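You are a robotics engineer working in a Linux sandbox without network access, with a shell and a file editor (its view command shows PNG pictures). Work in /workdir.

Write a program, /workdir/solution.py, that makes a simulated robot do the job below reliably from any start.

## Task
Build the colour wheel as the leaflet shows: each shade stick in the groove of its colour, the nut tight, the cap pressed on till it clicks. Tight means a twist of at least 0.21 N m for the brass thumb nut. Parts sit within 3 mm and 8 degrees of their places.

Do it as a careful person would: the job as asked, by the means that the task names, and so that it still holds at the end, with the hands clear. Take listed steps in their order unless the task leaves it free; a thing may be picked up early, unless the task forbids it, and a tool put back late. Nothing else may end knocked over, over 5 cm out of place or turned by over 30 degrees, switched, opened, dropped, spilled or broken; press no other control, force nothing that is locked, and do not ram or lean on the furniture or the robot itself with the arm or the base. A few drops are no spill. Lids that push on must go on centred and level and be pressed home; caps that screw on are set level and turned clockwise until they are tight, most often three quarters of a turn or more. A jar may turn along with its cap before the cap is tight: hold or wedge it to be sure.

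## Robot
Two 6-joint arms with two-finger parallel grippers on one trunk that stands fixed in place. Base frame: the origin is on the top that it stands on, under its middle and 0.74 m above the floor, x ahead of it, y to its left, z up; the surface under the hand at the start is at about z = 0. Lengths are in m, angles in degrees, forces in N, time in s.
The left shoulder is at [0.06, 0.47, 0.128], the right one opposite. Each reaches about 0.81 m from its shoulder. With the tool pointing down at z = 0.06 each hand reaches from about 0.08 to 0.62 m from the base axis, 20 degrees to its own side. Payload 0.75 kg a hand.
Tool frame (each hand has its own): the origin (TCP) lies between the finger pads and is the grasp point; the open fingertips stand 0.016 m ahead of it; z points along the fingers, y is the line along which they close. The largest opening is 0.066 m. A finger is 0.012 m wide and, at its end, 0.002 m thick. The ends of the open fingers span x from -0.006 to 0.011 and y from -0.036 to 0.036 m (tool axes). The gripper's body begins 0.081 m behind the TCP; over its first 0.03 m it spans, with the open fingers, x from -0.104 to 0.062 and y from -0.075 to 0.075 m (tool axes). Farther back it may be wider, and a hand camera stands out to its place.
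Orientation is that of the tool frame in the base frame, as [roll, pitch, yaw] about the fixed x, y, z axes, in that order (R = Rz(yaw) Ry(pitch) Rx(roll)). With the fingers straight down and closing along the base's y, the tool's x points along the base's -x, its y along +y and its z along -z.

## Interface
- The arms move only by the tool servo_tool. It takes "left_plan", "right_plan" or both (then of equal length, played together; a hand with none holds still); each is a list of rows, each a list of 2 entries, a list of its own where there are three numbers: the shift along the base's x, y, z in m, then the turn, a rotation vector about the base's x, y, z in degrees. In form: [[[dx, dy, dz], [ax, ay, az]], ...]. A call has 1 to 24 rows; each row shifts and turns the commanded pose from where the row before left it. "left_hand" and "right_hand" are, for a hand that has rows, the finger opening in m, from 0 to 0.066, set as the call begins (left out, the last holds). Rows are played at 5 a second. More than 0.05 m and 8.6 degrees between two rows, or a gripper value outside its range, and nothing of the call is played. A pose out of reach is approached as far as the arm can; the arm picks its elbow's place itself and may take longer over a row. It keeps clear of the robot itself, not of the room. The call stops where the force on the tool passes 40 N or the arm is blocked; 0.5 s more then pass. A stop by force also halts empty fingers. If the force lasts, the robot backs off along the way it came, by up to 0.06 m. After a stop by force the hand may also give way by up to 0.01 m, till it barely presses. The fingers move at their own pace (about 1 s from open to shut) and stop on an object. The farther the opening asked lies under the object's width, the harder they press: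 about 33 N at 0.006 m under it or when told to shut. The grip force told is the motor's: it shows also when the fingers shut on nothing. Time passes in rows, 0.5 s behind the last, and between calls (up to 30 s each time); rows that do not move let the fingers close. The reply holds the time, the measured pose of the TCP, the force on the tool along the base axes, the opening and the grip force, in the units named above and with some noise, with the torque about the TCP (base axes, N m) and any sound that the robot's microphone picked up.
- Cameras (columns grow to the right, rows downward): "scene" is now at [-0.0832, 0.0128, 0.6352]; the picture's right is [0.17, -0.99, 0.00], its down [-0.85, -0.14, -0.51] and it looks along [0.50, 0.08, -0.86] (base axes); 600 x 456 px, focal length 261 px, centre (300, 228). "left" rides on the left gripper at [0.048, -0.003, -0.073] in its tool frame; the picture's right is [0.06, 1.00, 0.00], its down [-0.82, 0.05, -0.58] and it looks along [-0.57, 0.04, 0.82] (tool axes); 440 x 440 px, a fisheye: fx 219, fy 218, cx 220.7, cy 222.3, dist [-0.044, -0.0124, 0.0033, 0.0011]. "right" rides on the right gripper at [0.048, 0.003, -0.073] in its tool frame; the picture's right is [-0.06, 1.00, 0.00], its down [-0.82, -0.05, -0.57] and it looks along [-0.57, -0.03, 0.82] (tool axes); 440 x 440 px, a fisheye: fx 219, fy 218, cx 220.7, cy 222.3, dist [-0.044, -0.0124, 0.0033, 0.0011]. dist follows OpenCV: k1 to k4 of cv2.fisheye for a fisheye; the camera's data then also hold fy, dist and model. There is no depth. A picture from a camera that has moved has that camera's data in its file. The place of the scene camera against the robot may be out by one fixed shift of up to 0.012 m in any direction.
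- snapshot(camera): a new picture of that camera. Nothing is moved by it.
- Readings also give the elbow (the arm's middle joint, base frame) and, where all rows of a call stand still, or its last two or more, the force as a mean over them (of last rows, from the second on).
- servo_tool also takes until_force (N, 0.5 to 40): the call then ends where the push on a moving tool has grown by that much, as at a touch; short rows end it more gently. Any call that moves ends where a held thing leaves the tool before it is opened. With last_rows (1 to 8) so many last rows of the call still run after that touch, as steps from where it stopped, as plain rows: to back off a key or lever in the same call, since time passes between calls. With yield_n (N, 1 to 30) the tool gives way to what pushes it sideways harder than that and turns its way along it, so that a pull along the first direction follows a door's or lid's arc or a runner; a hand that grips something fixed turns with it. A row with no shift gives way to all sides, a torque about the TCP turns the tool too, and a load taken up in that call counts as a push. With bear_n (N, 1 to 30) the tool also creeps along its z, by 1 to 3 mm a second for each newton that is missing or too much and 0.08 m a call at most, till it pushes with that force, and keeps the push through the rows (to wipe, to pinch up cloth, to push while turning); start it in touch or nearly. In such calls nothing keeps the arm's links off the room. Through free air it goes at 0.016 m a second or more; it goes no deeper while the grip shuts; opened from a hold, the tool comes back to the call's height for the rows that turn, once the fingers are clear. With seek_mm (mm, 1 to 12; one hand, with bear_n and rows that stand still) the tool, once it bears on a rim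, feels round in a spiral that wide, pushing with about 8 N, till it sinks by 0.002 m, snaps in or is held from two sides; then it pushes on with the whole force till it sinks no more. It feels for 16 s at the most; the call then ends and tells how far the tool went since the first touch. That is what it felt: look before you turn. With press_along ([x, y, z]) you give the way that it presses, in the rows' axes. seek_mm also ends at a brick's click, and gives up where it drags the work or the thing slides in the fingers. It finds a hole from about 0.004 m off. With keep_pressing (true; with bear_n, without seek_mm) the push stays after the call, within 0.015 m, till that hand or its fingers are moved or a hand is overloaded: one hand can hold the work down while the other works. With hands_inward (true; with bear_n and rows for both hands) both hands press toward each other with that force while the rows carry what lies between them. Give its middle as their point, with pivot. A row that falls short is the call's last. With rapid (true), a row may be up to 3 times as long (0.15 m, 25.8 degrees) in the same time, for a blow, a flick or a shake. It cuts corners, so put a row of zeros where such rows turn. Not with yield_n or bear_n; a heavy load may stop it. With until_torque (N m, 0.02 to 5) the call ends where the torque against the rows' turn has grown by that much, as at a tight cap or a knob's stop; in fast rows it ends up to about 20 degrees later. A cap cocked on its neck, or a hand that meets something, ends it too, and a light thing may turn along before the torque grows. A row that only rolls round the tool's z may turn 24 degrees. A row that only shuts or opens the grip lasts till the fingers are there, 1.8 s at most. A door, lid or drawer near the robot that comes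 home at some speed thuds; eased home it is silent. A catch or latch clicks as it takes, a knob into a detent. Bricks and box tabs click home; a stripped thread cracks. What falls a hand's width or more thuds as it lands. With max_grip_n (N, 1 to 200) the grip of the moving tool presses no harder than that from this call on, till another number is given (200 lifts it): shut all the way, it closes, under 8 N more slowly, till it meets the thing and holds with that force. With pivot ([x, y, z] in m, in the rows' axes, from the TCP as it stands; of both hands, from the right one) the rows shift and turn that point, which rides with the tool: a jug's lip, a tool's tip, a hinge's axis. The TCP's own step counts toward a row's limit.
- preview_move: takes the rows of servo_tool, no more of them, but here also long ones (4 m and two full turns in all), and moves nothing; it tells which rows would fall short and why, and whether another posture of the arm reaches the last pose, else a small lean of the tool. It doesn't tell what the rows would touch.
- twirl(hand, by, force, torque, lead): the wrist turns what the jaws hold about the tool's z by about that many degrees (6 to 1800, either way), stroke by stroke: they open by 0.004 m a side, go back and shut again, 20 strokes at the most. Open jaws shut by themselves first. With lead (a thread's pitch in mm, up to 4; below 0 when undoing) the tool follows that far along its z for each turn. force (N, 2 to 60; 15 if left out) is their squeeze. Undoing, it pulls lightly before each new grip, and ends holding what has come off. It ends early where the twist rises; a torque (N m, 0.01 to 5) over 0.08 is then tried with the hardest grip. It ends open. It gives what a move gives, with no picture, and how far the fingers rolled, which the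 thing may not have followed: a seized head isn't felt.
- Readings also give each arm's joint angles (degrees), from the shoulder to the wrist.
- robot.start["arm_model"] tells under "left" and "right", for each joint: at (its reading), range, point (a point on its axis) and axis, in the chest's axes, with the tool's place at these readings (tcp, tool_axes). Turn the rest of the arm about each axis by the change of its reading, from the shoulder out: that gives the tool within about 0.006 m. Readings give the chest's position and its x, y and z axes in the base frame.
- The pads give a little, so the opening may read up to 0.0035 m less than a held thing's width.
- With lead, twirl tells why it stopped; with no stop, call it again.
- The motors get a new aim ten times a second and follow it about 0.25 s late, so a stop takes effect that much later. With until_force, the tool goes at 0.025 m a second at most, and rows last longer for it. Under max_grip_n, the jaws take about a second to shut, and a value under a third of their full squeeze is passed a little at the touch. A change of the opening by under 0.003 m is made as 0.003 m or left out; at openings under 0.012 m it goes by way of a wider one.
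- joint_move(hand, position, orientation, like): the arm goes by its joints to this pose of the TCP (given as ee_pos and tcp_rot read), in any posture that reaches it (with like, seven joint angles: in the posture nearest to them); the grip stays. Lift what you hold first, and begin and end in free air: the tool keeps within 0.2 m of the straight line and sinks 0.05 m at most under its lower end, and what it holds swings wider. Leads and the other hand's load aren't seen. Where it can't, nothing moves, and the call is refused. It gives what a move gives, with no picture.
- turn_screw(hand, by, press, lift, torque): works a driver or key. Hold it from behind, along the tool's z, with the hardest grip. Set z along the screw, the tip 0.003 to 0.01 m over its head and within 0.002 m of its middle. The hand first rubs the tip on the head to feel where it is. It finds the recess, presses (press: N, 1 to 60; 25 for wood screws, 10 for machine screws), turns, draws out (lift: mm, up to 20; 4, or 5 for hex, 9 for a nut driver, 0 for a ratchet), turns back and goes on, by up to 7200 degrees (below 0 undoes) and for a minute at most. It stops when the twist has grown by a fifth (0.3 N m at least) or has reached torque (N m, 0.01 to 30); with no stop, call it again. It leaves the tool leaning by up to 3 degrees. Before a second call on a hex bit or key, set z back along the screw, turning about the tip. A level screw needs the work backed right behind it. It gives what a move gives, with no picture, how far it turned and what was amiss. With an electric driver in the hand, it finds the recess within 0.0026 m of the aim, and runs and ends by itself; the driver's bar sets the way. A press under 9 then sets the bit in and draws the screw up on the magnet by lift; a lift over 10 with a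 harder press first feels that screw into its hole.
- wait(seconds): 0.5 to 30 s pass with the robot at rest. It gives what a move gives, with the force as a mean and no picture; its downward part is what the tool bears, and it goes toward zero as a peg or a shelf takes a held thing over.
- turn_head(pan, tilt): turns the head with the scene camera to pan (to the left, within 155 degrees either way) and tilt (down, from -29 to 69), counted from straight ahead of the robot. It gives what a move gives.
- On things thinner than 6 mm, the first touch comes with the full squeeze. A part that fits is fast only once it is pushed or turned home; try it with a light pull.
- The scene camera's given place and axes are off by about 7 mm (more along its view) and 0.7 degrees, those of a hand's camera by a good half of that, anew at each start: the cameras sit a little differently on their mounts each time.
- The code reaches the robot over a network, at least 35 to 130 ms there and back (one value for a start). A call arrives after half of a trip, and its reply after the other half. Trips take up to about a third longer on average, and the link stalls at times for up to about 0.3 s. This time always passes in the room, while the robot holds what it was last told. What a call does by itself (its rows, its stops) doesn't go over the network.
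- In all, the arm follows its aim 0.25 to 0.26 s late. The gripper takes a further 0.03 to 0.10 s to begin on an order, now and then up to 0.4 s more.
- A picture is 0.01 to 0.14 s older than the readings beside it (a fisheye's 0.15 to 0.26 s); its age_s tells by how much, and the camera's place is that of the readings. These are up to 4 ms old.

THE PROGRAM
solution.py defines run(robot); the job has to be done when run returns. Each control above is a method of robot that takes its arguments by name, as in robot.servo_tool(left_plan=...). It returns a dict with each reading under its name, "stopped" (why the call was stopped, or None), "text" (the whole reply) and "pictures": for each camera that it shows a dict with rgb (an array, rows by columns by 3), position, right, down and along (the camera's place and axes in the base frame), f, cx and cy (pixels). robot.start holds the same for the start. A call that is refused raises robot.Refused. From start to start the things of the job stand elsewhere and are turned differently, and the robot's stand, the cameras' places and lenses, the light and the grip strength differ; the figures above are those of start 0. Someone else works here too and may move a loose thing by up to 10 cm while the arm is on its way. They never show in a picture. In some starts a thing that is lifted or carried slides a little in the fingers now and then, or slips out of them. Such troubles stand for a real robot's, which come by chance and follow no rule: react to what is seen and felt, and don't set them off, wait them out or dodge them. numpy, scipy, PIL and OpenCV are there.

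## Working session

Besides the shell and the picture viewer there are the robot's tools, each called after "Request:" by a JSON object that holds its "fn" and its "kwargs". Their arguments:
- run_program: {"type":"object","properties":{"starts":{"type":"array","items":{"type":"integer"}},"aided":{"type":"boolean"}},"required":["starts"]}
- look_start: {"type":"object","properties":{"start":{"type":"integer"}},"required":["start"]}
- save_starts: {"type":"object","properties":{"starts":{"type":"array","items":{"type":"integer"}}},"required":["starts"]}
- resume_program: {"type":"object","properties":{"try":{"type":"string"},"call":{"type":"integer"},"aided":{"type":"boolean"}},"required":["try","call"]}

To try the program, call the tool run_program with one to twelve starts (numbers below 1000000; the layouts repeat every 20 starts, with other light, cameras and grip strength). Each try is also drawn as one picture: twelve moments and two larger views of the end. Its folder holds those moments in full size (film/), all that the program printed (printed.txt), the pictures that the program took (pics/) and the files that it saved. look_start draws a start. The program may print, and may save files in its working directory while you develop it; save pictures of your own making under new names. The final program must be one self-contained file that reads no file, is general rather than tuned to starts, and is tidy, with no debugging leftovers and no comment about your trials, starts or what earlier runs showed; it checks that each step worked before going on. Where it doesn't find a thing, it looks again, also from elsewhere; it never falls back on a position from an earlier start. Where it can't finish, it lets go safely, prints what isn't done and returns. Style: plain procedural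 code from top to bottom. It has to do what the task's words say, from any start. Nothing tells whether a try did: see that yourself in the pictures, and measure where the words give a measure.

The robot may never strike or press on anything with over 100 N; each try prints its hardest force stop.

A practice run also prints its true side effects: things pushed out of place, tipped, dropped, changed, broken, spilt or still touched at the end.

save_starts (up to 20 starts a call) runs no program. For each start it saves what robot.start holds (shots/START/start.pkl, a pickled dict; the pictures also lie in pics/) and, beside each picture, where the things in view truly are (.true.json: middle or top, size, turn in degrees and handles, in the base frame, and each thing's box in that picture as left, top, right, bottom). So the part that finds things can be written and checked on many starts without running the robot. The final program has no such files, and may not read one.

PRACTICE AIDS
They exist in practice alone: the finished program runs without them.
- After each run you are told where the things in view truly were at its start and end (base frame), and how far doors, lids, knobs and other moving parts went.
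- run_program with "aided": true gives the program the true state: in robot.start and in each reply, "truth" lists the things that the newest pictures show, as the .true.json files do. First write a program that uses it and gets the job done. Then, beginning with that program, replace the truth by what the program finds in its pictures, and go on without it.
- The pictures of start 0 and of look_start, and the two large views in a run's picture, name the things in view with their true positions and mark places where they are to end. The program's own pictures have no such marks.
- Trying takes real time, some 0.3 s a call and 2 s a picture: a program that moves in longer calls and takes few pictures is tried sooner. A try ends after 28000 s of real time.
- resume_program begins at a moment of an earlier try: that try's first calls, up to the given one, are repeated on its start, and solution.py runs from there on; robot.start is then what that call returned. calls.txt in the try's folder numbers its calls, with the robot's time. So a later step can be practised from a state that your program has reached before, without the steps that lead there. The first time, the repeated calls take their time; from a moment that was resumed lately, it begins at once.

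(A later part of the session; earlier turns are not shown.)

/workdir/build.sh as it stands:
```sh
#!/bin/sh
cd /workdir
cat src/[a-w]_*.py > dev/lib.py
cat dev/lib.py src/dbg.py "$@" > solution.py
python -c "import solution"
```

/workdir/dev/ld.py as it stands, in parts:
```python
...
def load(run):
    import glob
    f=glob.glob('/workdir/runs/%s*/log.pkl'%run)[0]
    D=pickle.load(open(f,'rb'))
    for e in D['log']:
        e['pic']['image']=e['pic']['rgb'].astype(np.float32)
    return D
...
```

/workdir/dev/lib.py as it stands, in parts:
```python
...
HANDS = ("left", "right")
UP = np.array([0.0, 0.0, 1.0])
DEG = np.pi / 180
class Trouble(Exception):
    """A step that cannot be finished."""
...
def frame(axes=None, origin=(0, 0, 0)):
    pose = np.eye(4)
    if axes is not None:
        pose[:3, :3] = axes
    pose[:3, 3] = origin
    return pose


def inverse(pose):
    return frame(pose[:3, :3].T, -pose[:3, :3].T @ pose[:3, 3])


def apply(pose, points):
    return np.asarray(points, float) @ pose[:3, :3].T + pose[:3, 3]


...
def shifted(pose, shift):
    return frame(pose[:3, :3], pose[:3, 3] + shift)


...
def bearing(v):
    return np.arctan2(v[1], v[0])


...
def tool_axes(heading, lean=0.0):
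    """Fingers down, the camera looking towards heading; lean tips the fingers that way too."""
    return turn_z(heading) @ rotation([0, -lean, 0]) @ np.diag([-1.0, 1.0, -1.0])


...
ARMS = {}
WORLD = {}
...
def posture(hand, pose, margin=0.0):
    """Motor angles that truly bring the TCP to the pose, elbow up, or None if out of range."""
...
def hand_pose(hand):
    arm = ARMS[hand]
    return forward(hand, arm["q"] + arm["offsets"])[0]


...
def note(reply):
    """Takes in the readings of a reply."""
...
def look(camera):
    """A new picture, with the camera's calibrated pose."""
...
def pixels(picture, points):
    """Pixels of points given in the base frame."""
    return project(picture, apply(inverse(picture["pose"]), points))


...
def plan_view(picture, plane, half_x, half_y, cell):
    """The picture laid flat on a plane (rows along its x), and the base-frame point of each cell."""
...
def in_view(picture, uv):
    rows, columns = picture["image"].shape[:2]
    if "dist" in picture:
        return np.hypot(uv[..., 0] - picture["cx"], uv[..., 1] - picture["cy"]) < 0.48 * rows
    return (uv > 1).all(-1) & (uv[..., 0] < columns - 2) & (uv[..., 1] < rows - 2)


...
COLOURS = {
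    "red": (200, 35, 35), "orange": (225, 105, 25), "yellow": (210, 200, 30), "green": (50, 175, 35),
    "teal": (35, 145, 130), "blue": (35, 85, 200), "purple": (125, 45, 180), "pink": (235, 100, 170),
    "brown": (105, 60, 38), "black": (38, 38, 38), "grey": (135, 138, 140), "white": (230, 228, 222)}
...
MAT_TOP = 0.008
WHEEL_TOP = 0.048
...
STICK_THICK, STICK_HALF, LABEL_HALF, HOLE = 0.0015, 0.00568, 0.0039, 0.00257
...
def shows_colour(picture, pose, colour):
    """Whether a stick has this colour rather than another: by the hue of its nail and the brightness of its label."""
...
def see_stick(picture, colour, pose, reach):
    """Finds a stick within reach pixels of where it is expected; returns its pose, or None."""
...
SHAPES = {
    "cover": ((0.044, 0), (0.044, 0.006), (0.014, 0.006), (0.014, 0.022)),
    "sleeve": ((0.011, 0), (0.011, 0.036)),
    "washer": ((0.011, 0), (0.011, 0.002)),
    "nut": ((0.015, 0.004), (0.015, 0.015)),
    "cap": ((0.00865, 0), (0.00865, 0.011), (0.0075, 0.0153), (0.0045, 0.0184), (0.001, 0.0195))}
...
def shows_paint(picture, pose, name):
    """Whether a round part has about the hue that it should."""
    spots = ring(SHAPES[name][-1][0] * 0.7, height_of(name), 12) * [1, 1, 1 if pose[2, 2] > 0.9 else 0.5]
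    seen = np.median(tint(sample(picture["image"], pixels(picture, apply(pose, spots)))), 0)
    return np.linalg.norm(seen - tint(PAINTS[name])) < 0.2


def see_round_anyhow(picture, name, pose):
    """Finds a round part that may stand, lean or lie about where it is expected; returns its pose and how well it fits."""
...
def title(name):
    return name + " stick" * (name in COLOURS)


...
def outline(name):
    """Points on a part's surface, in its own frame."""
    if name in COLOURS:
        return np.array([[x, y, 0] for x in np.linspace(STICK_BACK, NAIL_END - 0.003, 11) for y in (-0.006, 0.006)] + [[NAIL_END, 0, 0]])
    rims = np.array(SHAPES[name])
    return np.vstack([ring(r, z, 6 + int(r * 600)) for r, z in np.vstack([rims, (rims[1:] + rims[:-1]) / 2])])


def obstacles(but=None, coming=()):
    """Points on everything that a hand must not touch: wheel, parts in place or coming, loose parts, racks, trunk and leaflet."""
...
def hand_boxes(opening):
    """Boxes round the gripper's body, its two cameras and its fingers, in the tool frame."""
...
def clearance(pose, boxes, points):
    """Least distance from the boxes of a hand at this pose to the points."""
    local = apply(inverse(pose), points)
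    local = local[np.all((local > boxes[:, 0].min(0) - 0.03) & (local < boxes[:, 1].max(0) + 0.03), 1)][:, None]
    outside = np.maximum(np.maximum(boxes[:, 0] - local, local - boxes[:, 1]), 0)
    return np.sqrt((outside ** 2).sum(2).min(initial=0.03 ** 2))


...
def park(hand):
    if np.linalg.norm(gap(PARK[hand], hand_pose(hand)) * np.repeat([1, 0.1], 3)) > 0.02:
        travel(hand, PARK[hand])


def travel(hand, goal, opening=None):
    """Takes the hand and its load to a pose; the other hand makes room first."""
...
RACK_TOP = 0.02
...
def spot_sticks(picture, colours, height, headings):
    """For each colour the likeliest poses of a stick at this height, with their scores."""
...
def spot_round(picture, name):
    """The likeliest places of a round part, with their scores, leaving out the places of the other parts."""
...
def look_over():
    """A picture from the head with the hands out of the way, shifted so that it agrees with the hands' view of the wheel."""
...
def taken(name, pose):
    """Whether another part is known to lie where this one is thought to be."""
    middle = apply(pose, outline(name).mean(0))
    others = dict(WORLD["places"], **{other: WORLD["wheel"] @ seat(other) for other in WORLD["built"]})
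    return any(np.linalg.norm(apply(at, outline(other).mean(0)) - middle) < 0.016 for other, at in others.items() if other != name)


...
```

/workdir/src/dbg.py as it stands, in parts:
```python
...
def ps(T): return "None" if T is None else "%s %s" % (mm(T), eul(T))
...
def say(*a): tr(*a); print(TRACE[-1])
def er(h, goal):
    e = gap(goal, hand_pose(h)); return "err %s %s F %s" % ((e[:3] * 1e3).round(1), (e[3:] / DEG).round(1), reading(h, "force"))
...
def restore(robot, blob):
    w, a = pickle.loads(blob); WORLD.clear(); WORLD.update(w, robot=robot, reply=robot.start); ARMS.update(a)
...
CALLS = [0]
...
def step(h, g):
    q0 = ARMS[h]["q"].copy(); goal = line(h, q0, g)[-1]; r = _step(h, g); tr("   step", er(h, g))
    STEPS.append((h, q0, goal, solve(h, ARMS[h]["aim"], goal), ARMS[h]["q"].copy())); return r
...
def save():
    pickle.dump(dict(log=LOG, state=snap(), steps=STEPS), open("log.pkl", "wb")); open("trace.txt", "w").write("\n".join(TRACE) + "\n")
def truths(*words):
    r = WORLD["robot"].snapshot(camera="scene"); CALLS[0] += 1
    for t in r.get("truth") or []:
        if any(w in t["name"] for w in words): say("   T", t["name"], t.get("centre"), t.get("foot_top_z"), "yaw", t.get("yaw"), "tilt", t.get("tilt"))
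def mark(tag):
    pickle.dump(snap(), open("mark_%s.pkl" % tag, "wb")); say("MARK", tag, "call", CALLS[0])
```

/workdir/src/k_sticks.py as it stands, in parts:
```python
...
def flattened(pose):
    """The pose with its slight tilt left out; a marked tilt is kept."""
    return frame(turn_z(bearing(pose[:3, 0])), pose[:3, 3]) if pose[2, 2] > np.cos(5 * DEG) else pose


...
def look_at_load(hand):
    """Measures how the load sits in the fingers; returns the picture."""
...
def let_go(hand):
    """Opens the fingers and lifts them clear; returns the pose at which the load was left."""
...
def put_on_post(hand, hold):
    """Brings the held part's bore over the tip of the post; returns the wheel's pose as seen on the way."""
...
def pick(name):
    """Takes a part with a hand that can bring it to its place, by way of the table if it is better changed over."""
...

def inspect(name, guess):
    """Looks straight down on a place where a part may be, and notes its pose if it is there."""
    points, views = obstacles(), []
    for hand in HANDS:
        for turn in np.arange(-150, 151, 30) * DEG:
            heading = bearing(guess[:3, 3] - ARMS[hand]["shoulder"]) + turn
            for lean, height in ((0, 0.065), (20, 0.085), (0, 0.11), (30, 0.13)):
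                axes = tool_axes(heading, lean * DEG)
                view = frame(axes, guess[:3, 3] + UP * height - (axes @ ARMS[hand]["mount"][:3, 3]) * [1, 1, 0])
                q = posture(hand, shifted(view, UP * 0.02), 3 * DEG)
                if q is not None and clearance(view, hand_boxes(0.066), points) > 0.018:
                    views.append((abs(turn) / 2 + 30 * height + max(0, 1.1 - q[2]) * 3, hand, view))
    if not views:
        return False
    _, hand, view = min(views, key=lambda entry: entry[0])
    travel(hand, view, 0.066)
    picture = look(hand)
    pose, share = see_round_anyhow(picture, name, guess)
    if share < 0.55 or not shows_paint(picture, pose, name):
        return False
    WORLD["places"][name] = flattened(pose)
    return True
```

```bash
cd /workdir; sed -n '/MARK sticks/,$p' runs/021_start0/trace.txt | cut -c1-200 | head -230
```

```text
[569] MARK sticks call 426
[573]   travel left [424.7 117.2  73. ] [180.    0.  136.2] err [-1.2 -0.  -0.6] [0.2 0.  0. ] F [-3.5  2.9  1.6]
[573] look 112 left call 429
[573]    anyhow cover [391.3 147.4   9.1] [-0.   0.7 -0. ] 0.78 True
[573] cover True [391.3 147.4   9.1] [ 0.  0. -0.]
[573]    T black wheel cover [0.393, 0.147, 0.019] [0.008, 0.03] yaw -91.0 tilt 0
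[573] PLAN cover 0.4 0.0 left [ 0.3 -0.3 25.2] [180.  10. 135.]
[579]   travel left [391.6 147.1  69.3] [180.  10. 135.] err [ 0.4 -0.8  0.2] [-0.2 -0.1  0.2] F [11.3 -8.4 -1. ]
[579] look 113 left call 432
[579]    see cover [ 0.1 -0.  -1. ] [-0.3  0.  -0. ] at [391.4 147.4   8.1] [-0.3  0.  -0. ] share 0.63
[581]    step err [-0.1 -0.1  0.1] [-0.1 -0.1 -0. ] F [ 1.1 -1.5  4.4]
[581] look 114 left call 435
[581]    see cover [ 0.4 -0.4 -0.3] [-0.5 -0.1  0. ] at [391.8 147.    7.8] [-0.5 -0.1  0. ] share 0.60
[583]    step err [ 0.1 -0.1 -0.8] [-0.1 -0.  -0. ] F [ 1.6 -1.5  3.9]
[585]    fingers 0.0 0.0271 16.1
[587] look 115 left call 440
[587]    see cover [ 0.3  0.2 -0.1] [-0.6 -0.6  0. ] at [391.1 148.1  20.6] [-0.5 -0.4  0.2] share 0.60
[587]    held [ 4.7  0.1 25.2] [-173.5   -6.5  134.6] in seat [ 69.9 147.6 -27.6] [-0.6 -0.6  2.1]
[593]   travel left [350.7 -28.7 174.3] [-179.9    9.   133.1] err [ 1.   0.5 -0.6] [-0.2 -0.1 -0.1] F [-11.4  20.5  -8. ]
[593] look 116 left call 443
[593]    see cover [ 0.1 -0.1 -0.4] [-0.2 -0.5  0. ] at [349.3 -28.6 148.9] [ 0.  -0.2 -1.8] share 0.56
[593]    held [ 4.6  0.1 25.6] [-173.7   -5.9  134.7] in seat [ 33.5 -30.2 100.9] [-0.1 -0.4  0.1]
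[593]    wheel [0.1 0.4 0. ] [ 0.1  0.1 -0. ] 52
[598]   travel left [317.7   2.3 174.7] [-179.7    8.3  133.1] err [0.4 1.2 1.1] [-0.  -0.1  0. ] F [ 11.5 -19.5   3.7]
[598] look 117 left call 447
[598]    see cover [-0.1  0.   0.1] [0.  0.4 0. ] at [316.5   1.8 147.7] [ 0.3  0.9 -1.9] share 0.62
[598]    held [ 4.7  0.1 25.4] [-173.7   -6.3  134.6] in seat [-0.3 -0.9 99.5] [ 0.2  0.6 -0. ]
[600]    step err [ 0.2 -0.   1.7] [ 0.1 -0.1  0.1] F [ 10.  -16.9   3.2]
[602]    step err [ 0.5 -0.5  1.2] [-0.1 -0.  -0. ] F [-8.7 15.6 -5.2]
[604]    step err [0.5 0.4 0.3] [-0.1 -0.2  0. ] F [ 0.1 -2.8  4.1]
[604] look 118 left call 454
[604]    see cover [0.  0.1 0. ] [-0.2 -0.1  0. ] at [316.6   2.8 136.9] [ 0.2  0.4 -2. ] share 0.60
[604]    held [ 4.7  0.2 25.4] [-173.8   -6.2  134.7] in seat [-0.2  0.1 88.7] [ 0.1  0.2 -0.1]
[606]    step err [-0.4 -0.   0.3] [-0.1  0.1 -0.2] F [ 6.1 -8.9  3.8]
[606] look 119 left call 457
[606]    see cover [-0.1 -0.1  0.1] [-0.1  0.7 -0. ] at [317.4   3.  128.9] [ 0.2  0.9 -1.7] share 0.55
[606]    held [ 4.7  0.  25.3] [-173.9   -6.9  134.6] in seat [ 0.6  0.3 80.7] [0.1 0.7 0.1]
[609]    step err [ 0.1  0.2 -2.2] [-0.  -0.1  0.1] F [  9.  -13.9   2.1]
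[611]    step err [-0.2 -0.4  1. ] [0.2 0.2 0. ] F [ 0.8 -1.5  4. ]
[613]    step err [-0.1  0.2  3. ] [-0.1  0.  -0.2] F [ 2.3 -5.3  3.9]
[615]    step err [ 0.1  0.2 -0.6] [0.1 0.  0. ] F [ 0.7 -2.4  3.9]
[615] look 120 left call 466
[615]    see cover [ 0.2  0.  -0.4] [-0.2 -0.6  0. ] at [316.7   3.   50.4] [-0.2 -0.3 -2. ] share 0.52
[615]    held [ 4.6  0.2 25.8] [-174.1   -6.3  134.6] in seat [0.2 0.2 2.2] [-0.3 -0.5 -0.1]
[617]    fingers 0.043 0.043 0.1
[618] look 121 left call 469
[623]   travel left [240. 340. 230.] [180.   0. 180.] err [-0.2  0.3  1.4] [-0.2 -0.2  0.1] F [ 2.4 -1.8 -7. ]
[623]    T wheel stand [0.319, 0.002, 0.071] [0.008, 0.135] yaw -91.0 tilt 0
[623]    T black wheel cover [0.319, 0.002, 0.06] [0.049, 0.071] yaw -93.0 tilt 0
[623] MARK cover call 471
[629]   travel right [ 421.6 -124.1   73. ] [180.    0.  -51.1] err [-0.6  0.4  0. ] [ 0.   0.  -0.2] F [-10.5 -11.2  -1.4]
[629] look 122 right call 474
[629]    anyhow sleeve [ 442.3 -154.4    6.8] [ 0. -0. -0.] 1.0 True
[629] sleeve True [ 442.3 -154.4    6.8] [ 0.  0. -0.]
[629]    T pink grip sleeve [0.446, -0.154, 0.026] [0.008, 0.044] yaw 139.0 tilt 0
[629] PLAN sleeve 0.4 0.0 right [ 0.4  0.4 26.2] [-180.   10. -135.]
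[635]   travel right [ 442.7 -154.    68. ] [ 180.   10. -135.] err [-1.6  0.4 -0.1] [ 0.   0.1 -0.1] F [3.5 1.8 4.8]
[635] look 123 right call 478
[635]    see sleeve [ 1.2  0.7 -0.1] [-0.3 -0.2  0. ] at [ 443.6 -153.7    6.6] [-0.3 -0.2  0. ] share 0.93
[637]    step err [0.3 0.3 0.3] [-0.1  0.2  0. ] F [ 1.  -0.2  4.6]
[637] look 124 right call 481
[637]    see sleeve [-0.2 -0.1  0.5] [-0.2 -0.1  0. ] at [ 443.3 -153.8    7.1] [-0.2 -0.1  0. ] share 0.86
[639]    step err [0.  0.2 0.2] [-0.   0.2  0.1] F [2.4 1.4 5.4]
[641]    fingers 0.0 0.0211 15.7
[643] look 125 right call 486
[643]    see sleeve [-0.5  0.   0.3] [-0.1  0.3 -0. ] at [ 442.8 -153.8   21. ] [-0.3  0.5 -0. ] share 0.82
[643]    held [ 4.5  0.3 23.6] [ 172.8   -7.3 -134.6] in seat [ 131.5 -152.5  -48.5] [-0.4  0.3  1.9]
[649]   travel right [317.1   2.7 172.8] [ 179.9   10.3 -107. ] err [1.9 2.2 0.3] [ 0.2 -0.1 -0.1] F [ -9.  -16.   -6.5]
[649] look 126 right call 490
[649]    see sleeve [-0.1 -0.1  0.1] [0.1 0.1 0. ] at [314.7   0.3 148.6] [ 0.2  0.3 28.2] share 0.81
[649]    held [ 4.6  0.3 23.5] [ 172.8   -7.4 -134.6] in seat [-2.  -2.4 78.4] [-0.   0.2 30.1]
[649]    wheel [-0.1  0.5 -0.2] [-0.   0.1  0. ] 103
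[651]   travel right [317.2   3.5 172.4] [ 179.9   10.2 -106.9] err [1.4 1.8 1.3] [ 0.1 -0.1 -0. ] F [ -9.  -15.9  -5.9]
[651] look 127 right call 492
[651]    see sleeve [ 0.1 -0.  -0.1] [-0.2 -0.1  0. ] at [315.4   1.5 147.1] [-0.   0.2 28.2] share 0.84
[651]    held [ 4.5  0.2 23.6] [ 172.7   -7.3 -134.6] in seat [-1.4 -1.2 76.9] [-0.2  0.1 30.1]
[653]    step err [-0.3  0.3  0.7] [ 0.2 -0.1 -0. ] F [1.3 2.3 5.1]
[653] look 128 right call 495
[653]    see sleeve [-0.1 -0.   0.1] [0.  0.1 0. ] at [317.    2.9 136.4] [ 0.1  0.5 28.2] share 0.88
[653]    held [ 4.6  0.3 23.5] [ 172.7   -7.3 -134.6] in seat [ 0.2  0.2 66.2] [-0.1  0.4 30.1]
[656]    step err [0.1 0.9 1.2] [ 0.1 -0.2  0.1] F [ 9.5 17.1  3.2]
[656] look 129 right call 498
[656]    see sleeve [ 0.   0.  -0.1] [-0.1  0.1 -0. ] at [316.6   2.5 127.5] [ 0.2  0.5 28. ] share 0.85
[656]    held [ 4.5  0.3 23.6] [ 172.6   -7.4 -134.6] in seat [-0.1 -0.2 57.3] [-0.   0.3 29.9]
[658]    step err [-0.5  0.1 -0.6] [-0.1  0.1 -0.1] F [1.3 2.2 5. ]
[660]    step err [ 0.  -0.1 -0.9] [-0.1  0.1 -0. ] F [2.2 3.  4.6]
[662]    step err [ 0.1  0.1 -0.3] [0.  0.1 0.1] F [0.7 2.8 4.8]
[662] look 130 right call 505
[662]    see sleeve [ 0.  -0.1 -0.1] [-0.2 -0.2  0. ] at [316.5   3.2  72.3] [-0.  -0.  28.1] share 0.77
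[662]    held [ 4.6  0.2 23.7] [ 172.4   -7.2 -134.6] in seat [-0.1  0.4  2.1] [-0.2 -0.1 29.9]
[664]    fingers 0.037 0.037 0.1
[665] look 131 right call 508
[671]   travel right [ 240. -340.  230.] [180.   0. 180.] err [-2.5 -0.3 -2.8] [ 0.2  0.2 -0.2] F [7.9 5.8 4.7]
[671]    T wheel stand [0.319, 0.002, 0.071] [0.008, 0.135] yaw -91.0 tilt 0
[671]    T pink grip sleeve [0.319, 0.002, 0.088] [0.07, 0.106] yaw 169.0 tilt 0
[671] MARK sleeve call 511
[674]   travel right [352.9 -85.1  93. ] [-180.    20.  -127.5] err [ 1.8 -0.8 -1.5] [ 0.2 -0.2 -0.1] F [-5.3 -8.3 -0.5]
[674] look 132 right call 513
[674]    anyhow washer [ 312.3 -134.4   14. ] [ 0.  0. -0.] 1.0 True
[674] washer True [ 312.3 -134.4   14. ] [ 0.  0. -0.]
[674]    T wide washer [0.316, -0.136, 0.017] [0.016, 0.018] yaw -91.0 tilt 0
[674] PLAN washer 3.4 0.0 right [-0.1  0.  13.2] [180.  10. 180.]
[682]   travel right [ 312.2 -134.4   62.2] [180.  10. 180.] err [-1.2 -0.8 -0.6] [0.1 0.1 0.2] F [1.8 1.6 5.4]
[682] look 133 right call 518
[682]    see washer [ 0.5 -0.4  1.5] [ 0. -0. -0.] at [ 312.8 -134.8   15.5] [ 0. -0. -0.] share 0.78
[684]    step err [-1.2  0.2 -0.2] [-0.1 -0.   0.1] F [0.5 2.3 4.4]
[684] look 134 right call 521
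[684]    see washer [-0.1 -0.1  0.3] [-0. -0.  0.] at [ 312.7 -134.9   15.8] [-0. -0. -0.] share 0.74
[686]    step err [-1.4  0.5 -0.8] [-0.   0.   0.5] F [2. 1. 6.]
[688]    fingers 0.0 0.0211 16.0
[690] look 135 right call 526
[690]    see washer [-0.   0.1  0. ] [0.  0.2 0. ] at [ 312.1 -134.8   31.2] [-0.   0.6  0.1] share 0.76
[690]    held [ 2.1  0.3 11.6] [-179.9  -10.3  179.9] in seat [   0.2 -137.7  -74.7] [-0.1  0.4  1.9]
[696]   travel right [317.    2.5 160.5] [ 179.9   10.3 -122. ] err [ 0.6 -0.  -0.1] [ 0.2 -0.  -0.3] F [1.7 3.6 4.8]
[696] look 136 right call 530
[696]    see washer [-0.1  0.  -0.2] [ 0.1 -0.  -0. ] at [316.1   2.6 148.7] [ 0.2  0.2 58.4] share 0.76
[696]    held [ 2.2  0.3 11.8] [-179.8  -10.3  179.9] in seat [-0.7 -0.1 42.5] [-0.   0.2 60.3]
[696]    wheel [ 0.1  0.3 -0.3] [ 0.  -0.1  0.1] 117
[698]   travel right [316.9   2.9 160.3] [-179.9   10.3 -121.9] err [ 1.   0.4 -0.2] [ 0.3  0.1 -0.3] F [ 7.4 13.   1.9]
[698] look 137 right call 532
[698]    see washer [ 0.7  0.1 -1. ] [-0.5 -1.   0. ] at [316.1   3.2 147.6] [-0.6 -0.8 58.5] share 0.74
[698]    held [ 1.7  0.3 12.8] [179.7  -9.3 179.9] in seat [-0.8  0.5 41.4] [-0.8 -0.8 60.3]
[700]    step err [ 0.7 -0.2  0.5] [-0.2 -0.2 -0.2] F [0.1 1.8 5.4]
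[702]    step err [0.8 0.1 1.1] [ 0.1 -0.4 -0.3] F [ -8.1 -16.   -5. ]
[704]    step err [ 0.5 -0.2 -3. ] [ 0.2  0.2 -0.3] F [ 8.4 15.6  4.6]
[706]    step err [ 0.6 -0.1  0.5] [-0.1 -0.3  0. ] F [-1.1 -0.4 -7.4]
[708]    step err [-0.3  0.7  0.4] [0.1 0.2 0. ] F [4.1 8.9 3.8]
[710]    step err [-0.1  0.5  1.6] [ 0.1  0.1 -0. ] F [ -6.8 -15.1  -5.6]
[712]    step err [ 0.8 -0.6  0.2] [-0.2 -0.1 -0. ] F [ 5.6 10.3  4.5]
[714]    step err [ 0.1 -0.7  0.1] [ 0.1 -0.1 -0.1] F [ -8.4 -15.2  -5.7]
[716]    step err [-0.3  0.4 -0.1] [ 0.3  0.1 -0.1] F [ 9.1 18.   4.4]
[716] look 138 right call 551
[716]    see washer [-0.6 -0.1  0.8] [0.7 0.6 0. ] at [316.8   2.  137.7] [ 0.6  0.7 58.2] share 0.64
[716]    held [ 2.1  0.2 12. ] [-179.6   -9.9  179.9] in seat [ 0.1 -0.7 31.5] [ 0.3  0.7 60.1]
[719]    step err [ 0.5 -0.2  0.5] [ 0.1 -0.1 -0.1] F [10.3 17.2  4.3]
[719] look 139 right call 554
[719]    see washer [ 0.3  0.1 -0.4] [-0.6  0.3 -0. ] at [316.3   3.5 136.1] [-0.4  0.4 58.2] share 0.72
[719]    held [ 1.9  0.3 12.4] [179.8 -10.2 179.9] in seat [-0.5  0.8 29.8] [-0.7  0.4 60.1]
[721]    step err [ 0.2 -0.2 -0.7] [-0.   0.1  0. ] F [ 8.1 17.8  3.2]
[721] look 140 right call 557
[721]    see washer [ 0.1 -0.  -0.1] [ 0.2 -0.9 -0. ] at [316.6   3.3 129.3] [ 0.2 -1.1 58.1] share 0.64
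[721]    held [ 1.7  0.3 12.5] [180.   -9.2 179.9] in seat [-0.2  0.6 23.1] [ 0.  -1.1 60. ]
[723]    step err [ 0.3 -0.2  1.8] [ 0.  -0.1 -0. ] F [2.7 3.6 5.1]
[723] look 141 right call 560
[723]    see washer [-0.5 -0.1  0.5] [ 0.6 -0.5 -0. ] at [316.3   2.7 109.1] [ 0.9 -0.5 58.2] share 0.60
[723]    held [ 2.1  0.2 11.9] [-179.4   -8.7  179.9] in seat [-0.4 -0.   2.8] [ 0.6 -0.5 60.1]
[725]    fingers 0.033 0.0331 0.0
[726] look 142 right call 563
[732]   travel right [ 240. -340.  230.] [180.   0. 180.] err [-0.1  2.9  0.3] [-0.  0. -0.] F [7.3 6.4 4. ]
[732]    T wheel stand [0.319, 0.002, 0.071] [0.008, 0.135] yaw -91.0 tilt 0
[732]    T wide washer [0.319, 0.002, 0.107] [0.106, 0.109] yaw -34.0 tilt 1
[732] MARK washer call 566
[738]   travel right [151.8 -14.2  73. ] [180.   0. -46.] err [-0.4 -1.8 -1.7] [-0.5  0.1  0.1] F [-0.9 -5.4  1.4]
[738] look 143 right call 569
[738]    anyhow nut [171.5 -28.3  20.1] [-178.8   86.1  178.8] 0.38 False
[738] nut False [182.5 -43.5   8. ] [0. 0. 0.]
[738]    T brass thumb nut [0.215, -0.096, 0.016] [0.008, 0.023] yaw -51.0 tilt 0
[738] PLAN nut 0.5 0.3 left [ 1.7 -1.  18.5] [180.   0. 150.]
[746]   travel right [ 240. -340.  230.] [180.   0. 180.] err [ 0.9 -0.2  0.8] [0.1 0.1 0.2] F [-0.9  0.2 -6.8]
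[751]   travel left [184.2 -44.5  61.5] [180.   0. 150.] err [-0.3 -0.4 -1.3] [-0.1  0.1  0.2] F [ 0.2 -4.3  4.3]
[751] look 144 left call 574
[751]    see nut None at None share 0.34
```

View /workdir/runs/021_start0/film.png

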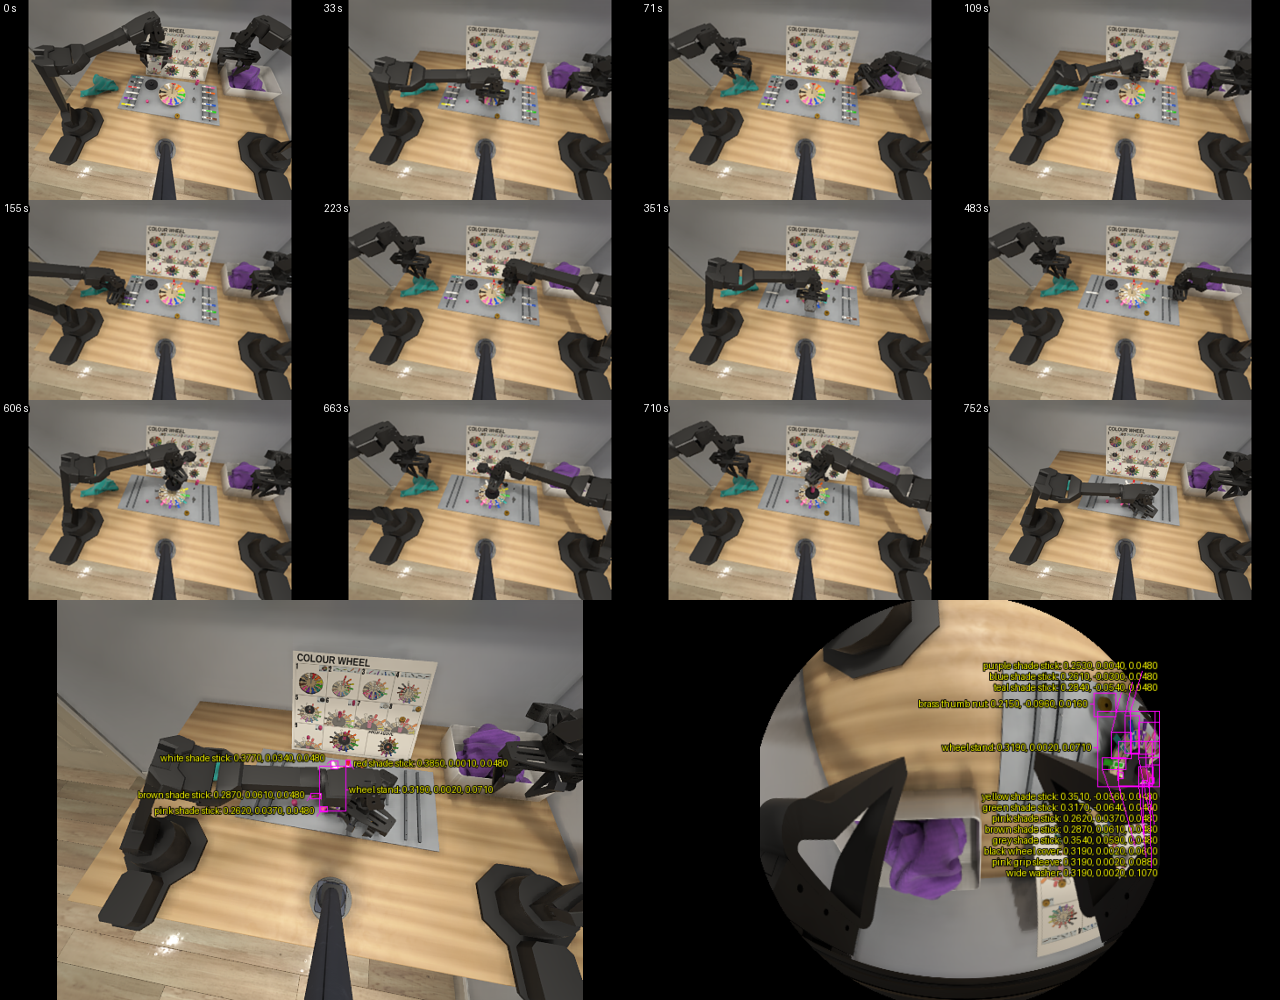

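```bash
cd /workdir/dev; ls ../runs/021_start0/film; cat > q10.py <<'EOF'
from off import *
D=load('021')
# track the nut in all logged pictures
ims=[]
for i,e in enumerate(D['log']):
    p=e['pic']
    uv=pixels(p,np.array([[0.1825,-0.0435,0.015],[0.213,-0.096,0.015]]))
    loc=apply(inverse(p['pose']),np.array([[0.1825,-0.0435,0.015],[0.213,-0.096,0.015]]))
    if in_view(p,uv).all() and (loc[:,2]>0).all():
        flat,_=plan_view(p,frame(None,[0.2,-0.07,0.018]),0.05,0.06,0.001)
        ims.append(bgr(flat[::-1,::-1],1,'%d %.0f'%(i,e['time'])))
print(len(ims))
n=10; ims+= [ims[0]*0]*(-len(ims)%n)
cv2.imwrite('/tmp/o.png',np.vstack([np.hstack(ims[k:k+n]) for k in range(0,len(ims),n)]))
EOF
python q10.py
```

```text
00_0s.png
01_33s.png
02_71s.png
03_109s.png
04_155s.png
05_223s.png
06_351s.png
07_483s.png
08_606s.png
09_663s.png
10_710s.png
11_752s.png
41
```

View /tmp/o.png

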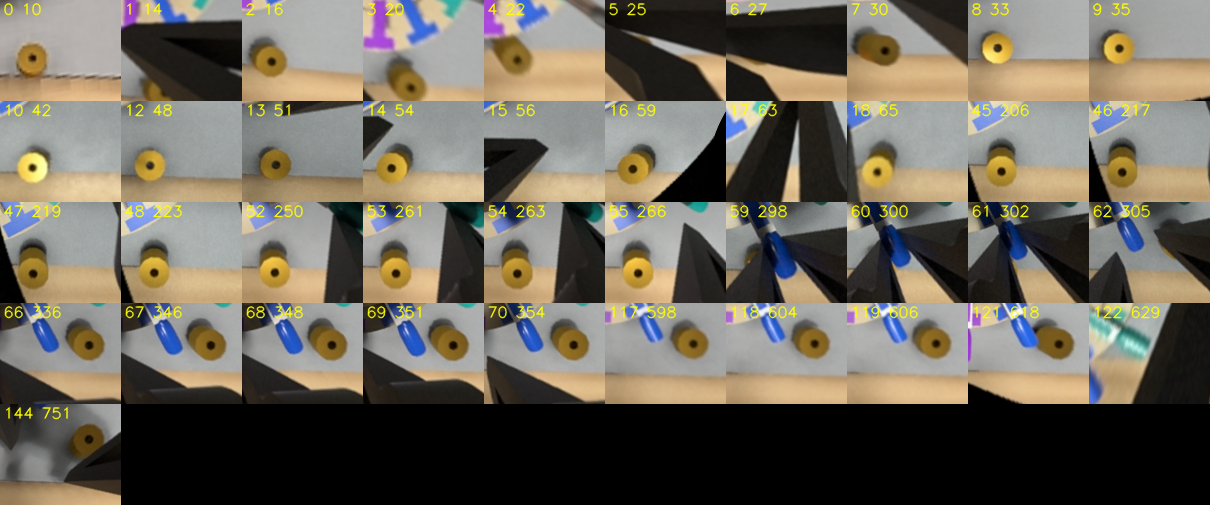

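```bash
cd /workdir; sed -n '560,575p' runs/021_start0/calls.txt | cut -c1-150; python - <<'EOF'
p='src/k_sticks.py'; s=open(p).read()
i=s.index('def inspect')
s=s[:i].rstrip()+'\n'
open(p,'w').write(s)
open('src/l_search.py','w').write('''

# ---------------------------------------------------------------- searching

# Places on the mat, from its middle, that the hands look down on when the head does not see a part.
SURVEY = ((0, 0.17), (0, -0.17), (-0.13, 0.08), (-0.13, -0.08), (0.1, 0.1), (0.1, -0.1), (-0.05, 0.31), (-0.05, -0.31))


def look_down(point, heights, hands=HANDS):
    """A picture of a point from above, by the hand that gets there most easily; None if no hand does."""
    points, views = obstacles(), []
    for hand in hands:
        for turn in np.arange(-150, 151, 30) * DEG:
            for lean in (0, 20, 35):
                axes = tool_axes(bearing(point - ARMS[hand]["shoulder"]) + turn, lean * DEG)
                for height in heights:
                    view = frame(axes, point + UP * height - (axes @ ARMS[hand]["mount"][:3, 3]) * [1, 1, 0])
                    q = posture(hand, shifted(view, UP * 0.02), 3 * DEG)
                    if q is not None and clearance(view, hand_boxes(0.066), points) > 0.018:
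                        views.append((abs(turn) / 2 + 30 * height + lean / 30 + max(0, 1.1 - q[2]) * 3, hand, view))
    if not views:
        return None
    _, hand, view = min(views, key=lambda entry: entry[0])
    travel(hand, view, 0.066)
    return look(hand)


def guesses(picture, name):
    """The poses at which a picture may show a part, the likeliest first."""
    if name in SHAPES:
        return [pose for score, pose in spot_round(picture, name) if score > 0.15]
    found = [entry for height in (MAT_TOP + STICK_THICK, RACK_TOP, WHEEL_TOP + 0.004)
             for entry in spot_sticks(picture, [name], height, np.arange(0, 360, 12) * DEG)[name]]
    return [pose for score, pose in sorted(found, key=lambda entry: -entry[0]) if score > 0.35 and not taken(name, pose)][:6]


def inspect(name, guess):
    """Looks closely at a place where a part may be, and notes its pose if it is there."""
    picture = look_down(apply(guess, outline(name).mean(0) * [1, 1, 0]), (0.07, 0.11, 0.15))
    if picture is None:
        return False
    if name in COLOURS:
        poses = (see_stick(picture, name, pose, 8) for pose in guesses(picture, name))
        pose = next((pose for pose in poses if pose is not None and shows_colour(picture, pose, name)), None)
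    else:
        pose, share = see_round_anyhow(picture, name, guess)
        pose = pose if share > 0.55 and shows_paint(picture, pose, name) else None
    if pose is not None:
        WORLD["places"][name] = flattened(pose)
    return pose is not None


def locate(name):
    """Finds a part where it last was, or else by the head's camera, or else by the hands' cameras."""
    if name in WORLD["places"] and inspect(name, WORLD["places"][name]):
        return
    WORLD["places"].pop(name, None)
    for spot in (None,) + SURVEY:
        picture = look_over() if spot is None else look_down(apply(WORLD["mat"], np.r_[spot, 0]), (0.16, 0.2))
        if picture is not None and any(inspect(name, guess) for guess in guesses(picture, name)[:2]):
            return
    raise Trouble("the %s is not to be found" % title(name))
''')
EOF
cat >> src/dbg.py <<'EOF'
def resume(robot, run, tag, call):
    import glob
    restore(robot, pickle.load(open(glob.glob("/workdir/runs/%s/mark_%s.pkl" % (run, tag))[0], "rb"))); CALLS[0] = call
    note(robot.wait(seconds=0.5))
EOF
cat > src/x7.py <<'EOF'
def run(robot):
    try:
        resume(robot, "021_start0", "washer", 566)
        name = "nut"
        WORLD["places"].pop(name)
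        locate(name); say(ps(WORLD["places"][name]))
        hand, hold = pick(name); arm = ARMS[hand]
        hold = shifted(hold, UP * 0.004)
        wheel = put_on_post(hand, hold); WORLD["tmp"] = (hand, hold, wheel)
        mark("over")
        for dz in (0.002, 0.004, 0.006, 0.008, 0.011):
            g = shifted(wheel @ hold, -UP * dz) @ inverse(arm["held"])
            step(hand, g); look_at_load(hand)
            say(dz, er(hand, g), ps(inverse(wheel) @ hand_pose(hand) @ arm["held"]), ps(arm["held"])); truths("nut")
        let_go(hand); look(hand); park(hand); truths("nut", "stand")
        mark("rest")
    except Exception:
        traceback.print_exc()
    save()
EOF
./build.sh src/x7.py
```

```text
560 723.2 s snapshot
561 724.6 s servo_tool
562 726.2 s servo_tool
563 726.3 s snapshot
564 727.9 s servo_tool
565 731.6 s servo_tool
566 731.7 s snapshot
567 736.2 s servo_tool
568 737.6 s servo_tool
569 737.8 s snapshot
570 739.9 s snapshot
571 746.0 s servo_tool
572 749.9 s servo_tool
573 751.3 s servo_tool
574 751.4 s snapshot
```

Request:
{"fn": "resume_program", "kwargs": {"try": "021_start0", "call": 566, "aided": true}}

```text
start 0: the program ran to its end; ended at 792 s after 52 calls; force stops 0; side effects: none; picture: runs/022_start0/film.png
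truly, at the start (base frame, m): wheel stand middle [0.319, 0.002, 0.071], turned -91.0 degrees; red shade stick middle [0.347, 0.253, 0.019], turned 89.0 degrees; orange shade stick middle [0.379, -0.227, 0.019], turned -91.0 degrees; yellow shade stick middle [0.215, 0.256, 0.019], turned 89.0 degrees; green shade stick middle [0.247, -0.224, 0.019], turned -91.0 degrees; teal shade stick middle [0.435, 0.251, 0.019], turned 89.0 degrees; blue shade stick middle [0.291, -0.225, 0.019], turned -91.0 degrees; purple shade stick middle [0.259, 0.255, 0.019], turned 89.0 degrees; pink shade stick middle [0.423, -0.228, 0.019], turned -91.0 degrees; brown shade stick middle [0.203, -0.223, 0.019], turned -91.0 degrees; black shade stick middle [0.391, 0.252, 0.019], turned 89.0 degrees; grey shade stick middle [0.335, -0.226, 0.019], turned -91.0 degrees; white shade stick middle [0.303, 0.254, 0.019], turned 89.0 degrees; black wheel cover middle [0.393, 0.147, 0.019], turned -91.0 degrees; pink grip sleeve middle [0.446, -0.154, 0.026], turned 139.0 degrees; wide washer middle [0.316, -0.136, 0.017], turned -91.0 degrees
truly, at the end (base frame, m): wheel stand middle [0.319, 0.002, 0.071], turned -91.0 degrees; red shade stick middle [0.385, 0.001, 0.048], turned -1.0 degrees; orange shade stick middle [0.375, -0.032, 0.048], turned -31.0 degrees; yellow shade stick middle [0.351, -0.056, 0.048], turned -62.0 degrees; green shade stick middle [0.317, -0.064, 0.048], turned -93.0 degrees; teal shade stick middle [0.284, -0.054, 0.048], turned -122.0 degrees; blue shade stick middle [0.26, -0.03, 0.048], turned -151.0 degrees; purple shade stick middle [0.253, 0.004, 0.048], turned 179.0 degrees; pink shade stick middle [0.262, 0.037, 0.048], turned 149.0 degrees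; brown shade stick middle [0.287, 0.061, 0.048], turned 119.0 degrees; black shade stick middle [0.32, 0.069, 0.048], turned 88.0 degrees; grey shade stick middle [0.354, 0.059, 0.048], turned 59.0 degrees; white shade stick middle [0.377, 0.034, 0.048], turned 29.0 degrees; black wheel cover middle [0.319, 0.002, 0.06], turned -93.0 degrees; pink grip sleeve middle [0.319, 0.002, 0.088], turned 169.0 degrees; wide washer middle [0.319, 0.002, 0.107], turned -34.0 degrees
[739] [210.6 -94.8   7. ] [ 0.  0. -0.]
[772] MARK over call 593
[774] 0.002 err [ 0.1 -0.3 -2. ] [-0.  -0.  -0.2] F [  8.2 -14.4   2.8] [-0.2  0.5 86.1] [ 0.3 -0.3 30.2] [ 4.  -0.  18.2] [-170.2   -2.7  104.6]
[776] 0.004 err [-0.1  0.2 -4. ] [ 0.5  0.1 -0.1] F [  8.8 -13.9   5.1] [ 0.3 -0.8 85.6] [-1.3  0.7 30.1] [ 3.6 -0.2 18.7] [-171.1   -3.2  104.5]
[779] 0.006 err [-0.2 -0.3 -5.5] [0.6 0.2 0. ] F [-6.4 12.5  1. ] [-0.1  0.8 86.2] [ 0.1  0.2 30. ] [ 4.2  0.  17.9] [-170.3   -3.3  104.5]
[781] 0.008 err [-0.9  1.1 -0.3] [0.3 0.2 0.1] F [ 2.9 -5.1  5.2] [ 0.9 -1.2 78.7] [-0.3 -0.3 29.9] [ 4.1 -0.1 17.5] [-170.2   -3.1  104.5]
[784] 0.011 err [-0.9  1.2 -1.8] [0.2 0.2 0.1] F [ 3.3 -7.   1. ] [ 1.2 -1.4 76.6] [-0.4 -0.3 29.9] [ 4.  -0.  17.7] [-170.3   -2.9  104.6]
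[792]    T wheel stand [0.319, 0.002, 0.071] [0.008, 0.135] yaw -91.0 tilt 0
[792] MARK rest call 618
```

```bash
cd /workdir/dev; cat ../runs/022_start0/trace.txt | cut -c1-190 | tail -62; cat > show.py <<'EOF'
import sys
from off import *
D=load(sys.argv[1]); s=float(sys.argv[2]); box=list(map(int,sys.argv[3].split(','))); idx=list(map(int,sys.argv[4:]))
ims=[]
for i in idx:
    p=D['log'][i]['pic']; ims.append(bgr(p['image'][box[1]:box[3],box[0]:box[2]],s,'%d %.0f'%(i,D['log'][i]['time'])))
n=max(1,min(len(ims),1400//ims[0].shape[1])); ims+=[ims[0]*0]*(-len(ims)%n)
cv2.imwrite('/tmp/o.png',np.vstack([np.hstack(ims[k:k+n]) for k in range(0,len(ims),n)]))
EOF
python show.py 022 2.5 140,150,300,330 -9 -7 -6 -5 -4 -3 -2 -1
```

```text
[739] [210.6 -94.8   7. ] [ 0.  0. -0.]
[739] PLAN nut 0.4 0.0 left [ 0.1 -0.4 18.7] [180.  10. 105.]
[746]   travel right [ 240. -340.  230.] [180.   0. 180.] err [ 0.1  0.4 -1.5] [-0.   0.   0.1] F [ 0.7  0.2 -6.4]
[751]   travel left [210.7 -95.2  60.7] [180.  10. 105.] err [ 0.4 -1.3 -0.1] [-0.   0.   0.1] F [ 0.4 -2.8  3.8]
[751] look 2 left call 574
[751]    see nut [ 1.7 -2.  -2.1] [-0.1 -0.   0. ] at [212.3 -96.8   4.9] [-0.1 -0.   0. ] share 0.90
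[754]    step err [-0.1 -0.7  0.9] [-0.1 -0.   0.1] F [ 0.5 -3.3  3.6]
[754] look 3 left call 577
[754]    see nut [-0.2  0.   0.9] [-0.2 -0.   0. ] at [212.1 -96.8   5.8] [-0.2 -0.   0. ] share 0.92
[756]    step err [ 0.1  0.1 -0.5] [-0.  -0.   0.1] F [ 1.2 -1.5  6.7]
[758]    fingers 0.0 0.0271 16.3
[760] look 4 left call 582
[760]    see nut [-1.2 -0.1  0.6] [-0.  -0.2  0. ] at [211.2 -97.2  20.5] [ 0.3 -0.2 -0. ] share 0.96
[760]    held [ 4.1  0.3 18.1] [-170.3   -2.3  104.7] in seat [-101.8 -103.5  -87.9] [ 0.2 -0.4  1.9]
[765]   travel left [317.3   1.9 171.3] [-179.6    9.8  133. ] err [-0.7 -1.1  2.1] [ 0.1 -0.4  0.2] F [-7.6 13.3 -4.6]
[765] look 5 left call 585
[765]    see nut [-0.1 -0.9 -0.9] [-0.7  0.5 -0. ] at [317.6   2.9 149.7] [-0.4  1.  27.9] share 0.75
[765]    held [ 3.4 -0.1 19.1] [-171.    -2.8  104.6] in seat [ 0.8  0.3 41.5] [-0.6  0.9 29.8]
[765]    wheel [0.1 0.3 0.1] [-0.  0. -0.] 127
[767]   travel left [317.1   2.8 172.2] [179.7   9.2 132.9] err [-0.6 -1.2  1. ] [-0.1 -0.1 -0. ] F [-7.9 15.9 -7.3]
[767] look 6 left call 587
[767]    see nut [-0.  -0.1  0. ] [-0.2  0.1 -0. ] at [317.5   4.1 151.7] [ 0.1  0.3 28.1] share 0.69
[767]    held [ 3.4 -0.2 19.1] [-171.2   -2.9  104.6] in seat [ 0.6  1.5 43.5] [-0.1  0.1 30. ]
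[769]    step err [-0.2  0.1  0.8] [-0.1 -0.2  0.1] F [ 0.7 -1.3  3.9]
[769] look 7 left call 590
[769]    see nut [-0.   0.4  0.3] [ 0.5 -0.1 -0. ] at [316.9   3.3 140.7] [ 0.9  0.2 28. ] share 0.73
[769]    held [ 3.7 -0.1 18.8] [-170.7   -2.8  104.6] in seat [ 0.1  0.7 32.5] [ 0.7  0.  29.9]
[772]    step err [-0.  -0.3  0.7] [-0.2  0.1 -0.2] F [  8.6 -17.3   3. ]
[772] look 8 left call 593
[772]    see nut [-0.1  0.3  0.4] [0.1 0.1 0. ] at [316.8   3.6 132.8] [ 0.4  0.1 28.3] share 0.78
[772]    held [ 3.9 -0.1 18.4] [-170.6   -3.   104.6] in seat [-0.   0.9 24.5] [ 0.2 -0.  30.2]
[772] MARK over call 593
[774]    step err [ 0.1 -0.3 -2. ] [-0.  -0.  -0.2] F [  8.2 -14.4   2.8]
[774] look 9 left call 596
[774]    see nut [0.  0.2 0.1] [ 0.3 -0.3 -0. ] at [316.7   3.5 132.9] [ 0.5 -0.1 28.3] share 0.84
[774]    held [ 4.  -0.  18.2] [-170.2   -2.7  104.6] in seat [-0.1  0.8 24.6] [ 0.3 -0.3 30.2]
[774] 0.002 err [ 0.1 -0.3 -2. ] [-0.  -0.  -0.2] F [  8.2 -14.4   2.8] [-0.2  0.5 86.1] [ 0.3 -0.3 30.2] [ 4.  -0.  18.2] [-170.2   -2.7  104.6]
[776]    step err [-0.1  0.2 -4. ] [ 0.5  0.1 -0.1] F [  8.8 -13.9   5.1]
[776] look 10 left call 600
[776]    see nut [-0.1 -0.6 -0.4] [-0.8  0.6 -0. ] at [317.2   2.2 132.4] [-1.1  0.9 28.2] share 0.91
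[776]    held [ 3.6 -0.2 18.7] [-171.1   -3.2  104.5] in seat [ 0.5 -0.5 24.1] [-1.3  0.7 30.1]
[776] 0.004 err [-0.1  0.2 -4. ] [ 0.5  0.1 -0.1] F [  8.8 -13.9   5.1] [ 0.3 -0.8 85.6] [-1.3  0.7 30.1] [ 3.6 -0.2 18.7] [-171.1   -3.2  104.5]
[779]    step err [-0.2 -0.3 -5.5] [0.6 0.2 0. ] F [-6.4 12.5  1. ]
[779] look 11 left call 604
[779]    see nut [0.  0.8 0.7] [0.8 0.1 0. ] at [316.8   3.8 133. ] [ 0.3  0.4 28.1] share 0.78
[779]    held [ 4.2  0.  17.9] [-170.3   -3.3  104.5] in seat [ 0.   1.2 24.7] [ 0.1  0.3 30. ]
[779] 0.006 err [-0.2 -0.3 -5.5] [0.6 0.2 0. ] F [-6.4 12.5  1. ] [-0.1  0.8 86.2] [ 0.1  0.2 30. ] [ 4.2  0.  17.9] [-170.3   -3.3  104.5]
[781]    step err [-0.9  1.1 -0.3] [0.3 0.2 0.1] F [ 2.9 -5.1  5.2]
[781] look 12 left call 608
[781]    see nut [-0.1  0.   0.4] [ 0.1 -0.2 -0. ] at [317.8   1.8 125.5] [-0.1 -0.1 28. ] share 0.91
[781]    held [ 4.1 -0.1 17.5] [-170.2   -3.1  104.5] in seat [ 1.1 -0.9 17.3] [-0.3 -0.3 29.9]
[781] 0.008 err [-0.9  1.1 -0.3] [0.3 0.2 0.1] F [ 2.9 -5.1  5.2] [ 0.9 -1.2 78.7] [-0.3 -0.3 29.9] [ 4.1 -0.1 17.5] [-170.2   -3.1  104.5]
[784]    step err [-0.9  1.2 -1.8] [0.2 0.2 0.1] F [ 3.3 -7.   1. ]
[784] look 13 left call 612
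[784]    see nut [ 0.1 -0.2 -0.2] [-0.2 -0.2  0. ] at [318.1   1.6 123.3] [-0.2 -0.1 28. ] share 0.93
[784]    held [ 4.  -0.  17.7] [-170.3   -2.9  104.6] in seat [ 1.4 -1.  15.1] [-0.4 -0.3 29.9]
[784] 0.011 err [-0.9  1.2 -1.8] [0.2 0.2 0.1] F [ 3.3 -7.   1. ] [ 1.2 -1.4 76.6] [-0.4 -0.3 29.9] [ 4.  -0.  17.7] [-170.3   -2.9  104.6]
[786]    fingers 0.045 0.0451 0.1
[787] look 14 left call 616
[792]   travel left [240. 340. 230.] [180.   0. 180.] err [ 0.  -1.8  1.4] [ 0.1 -0.1  0.2] F [ 6.9 -5.7  3.7]
[792]    T wheel stand [0.319, 0.002, 0.071] [0.008, 0.135] yaw -91.0 tilt 0
[792] MARK rest call 618
```

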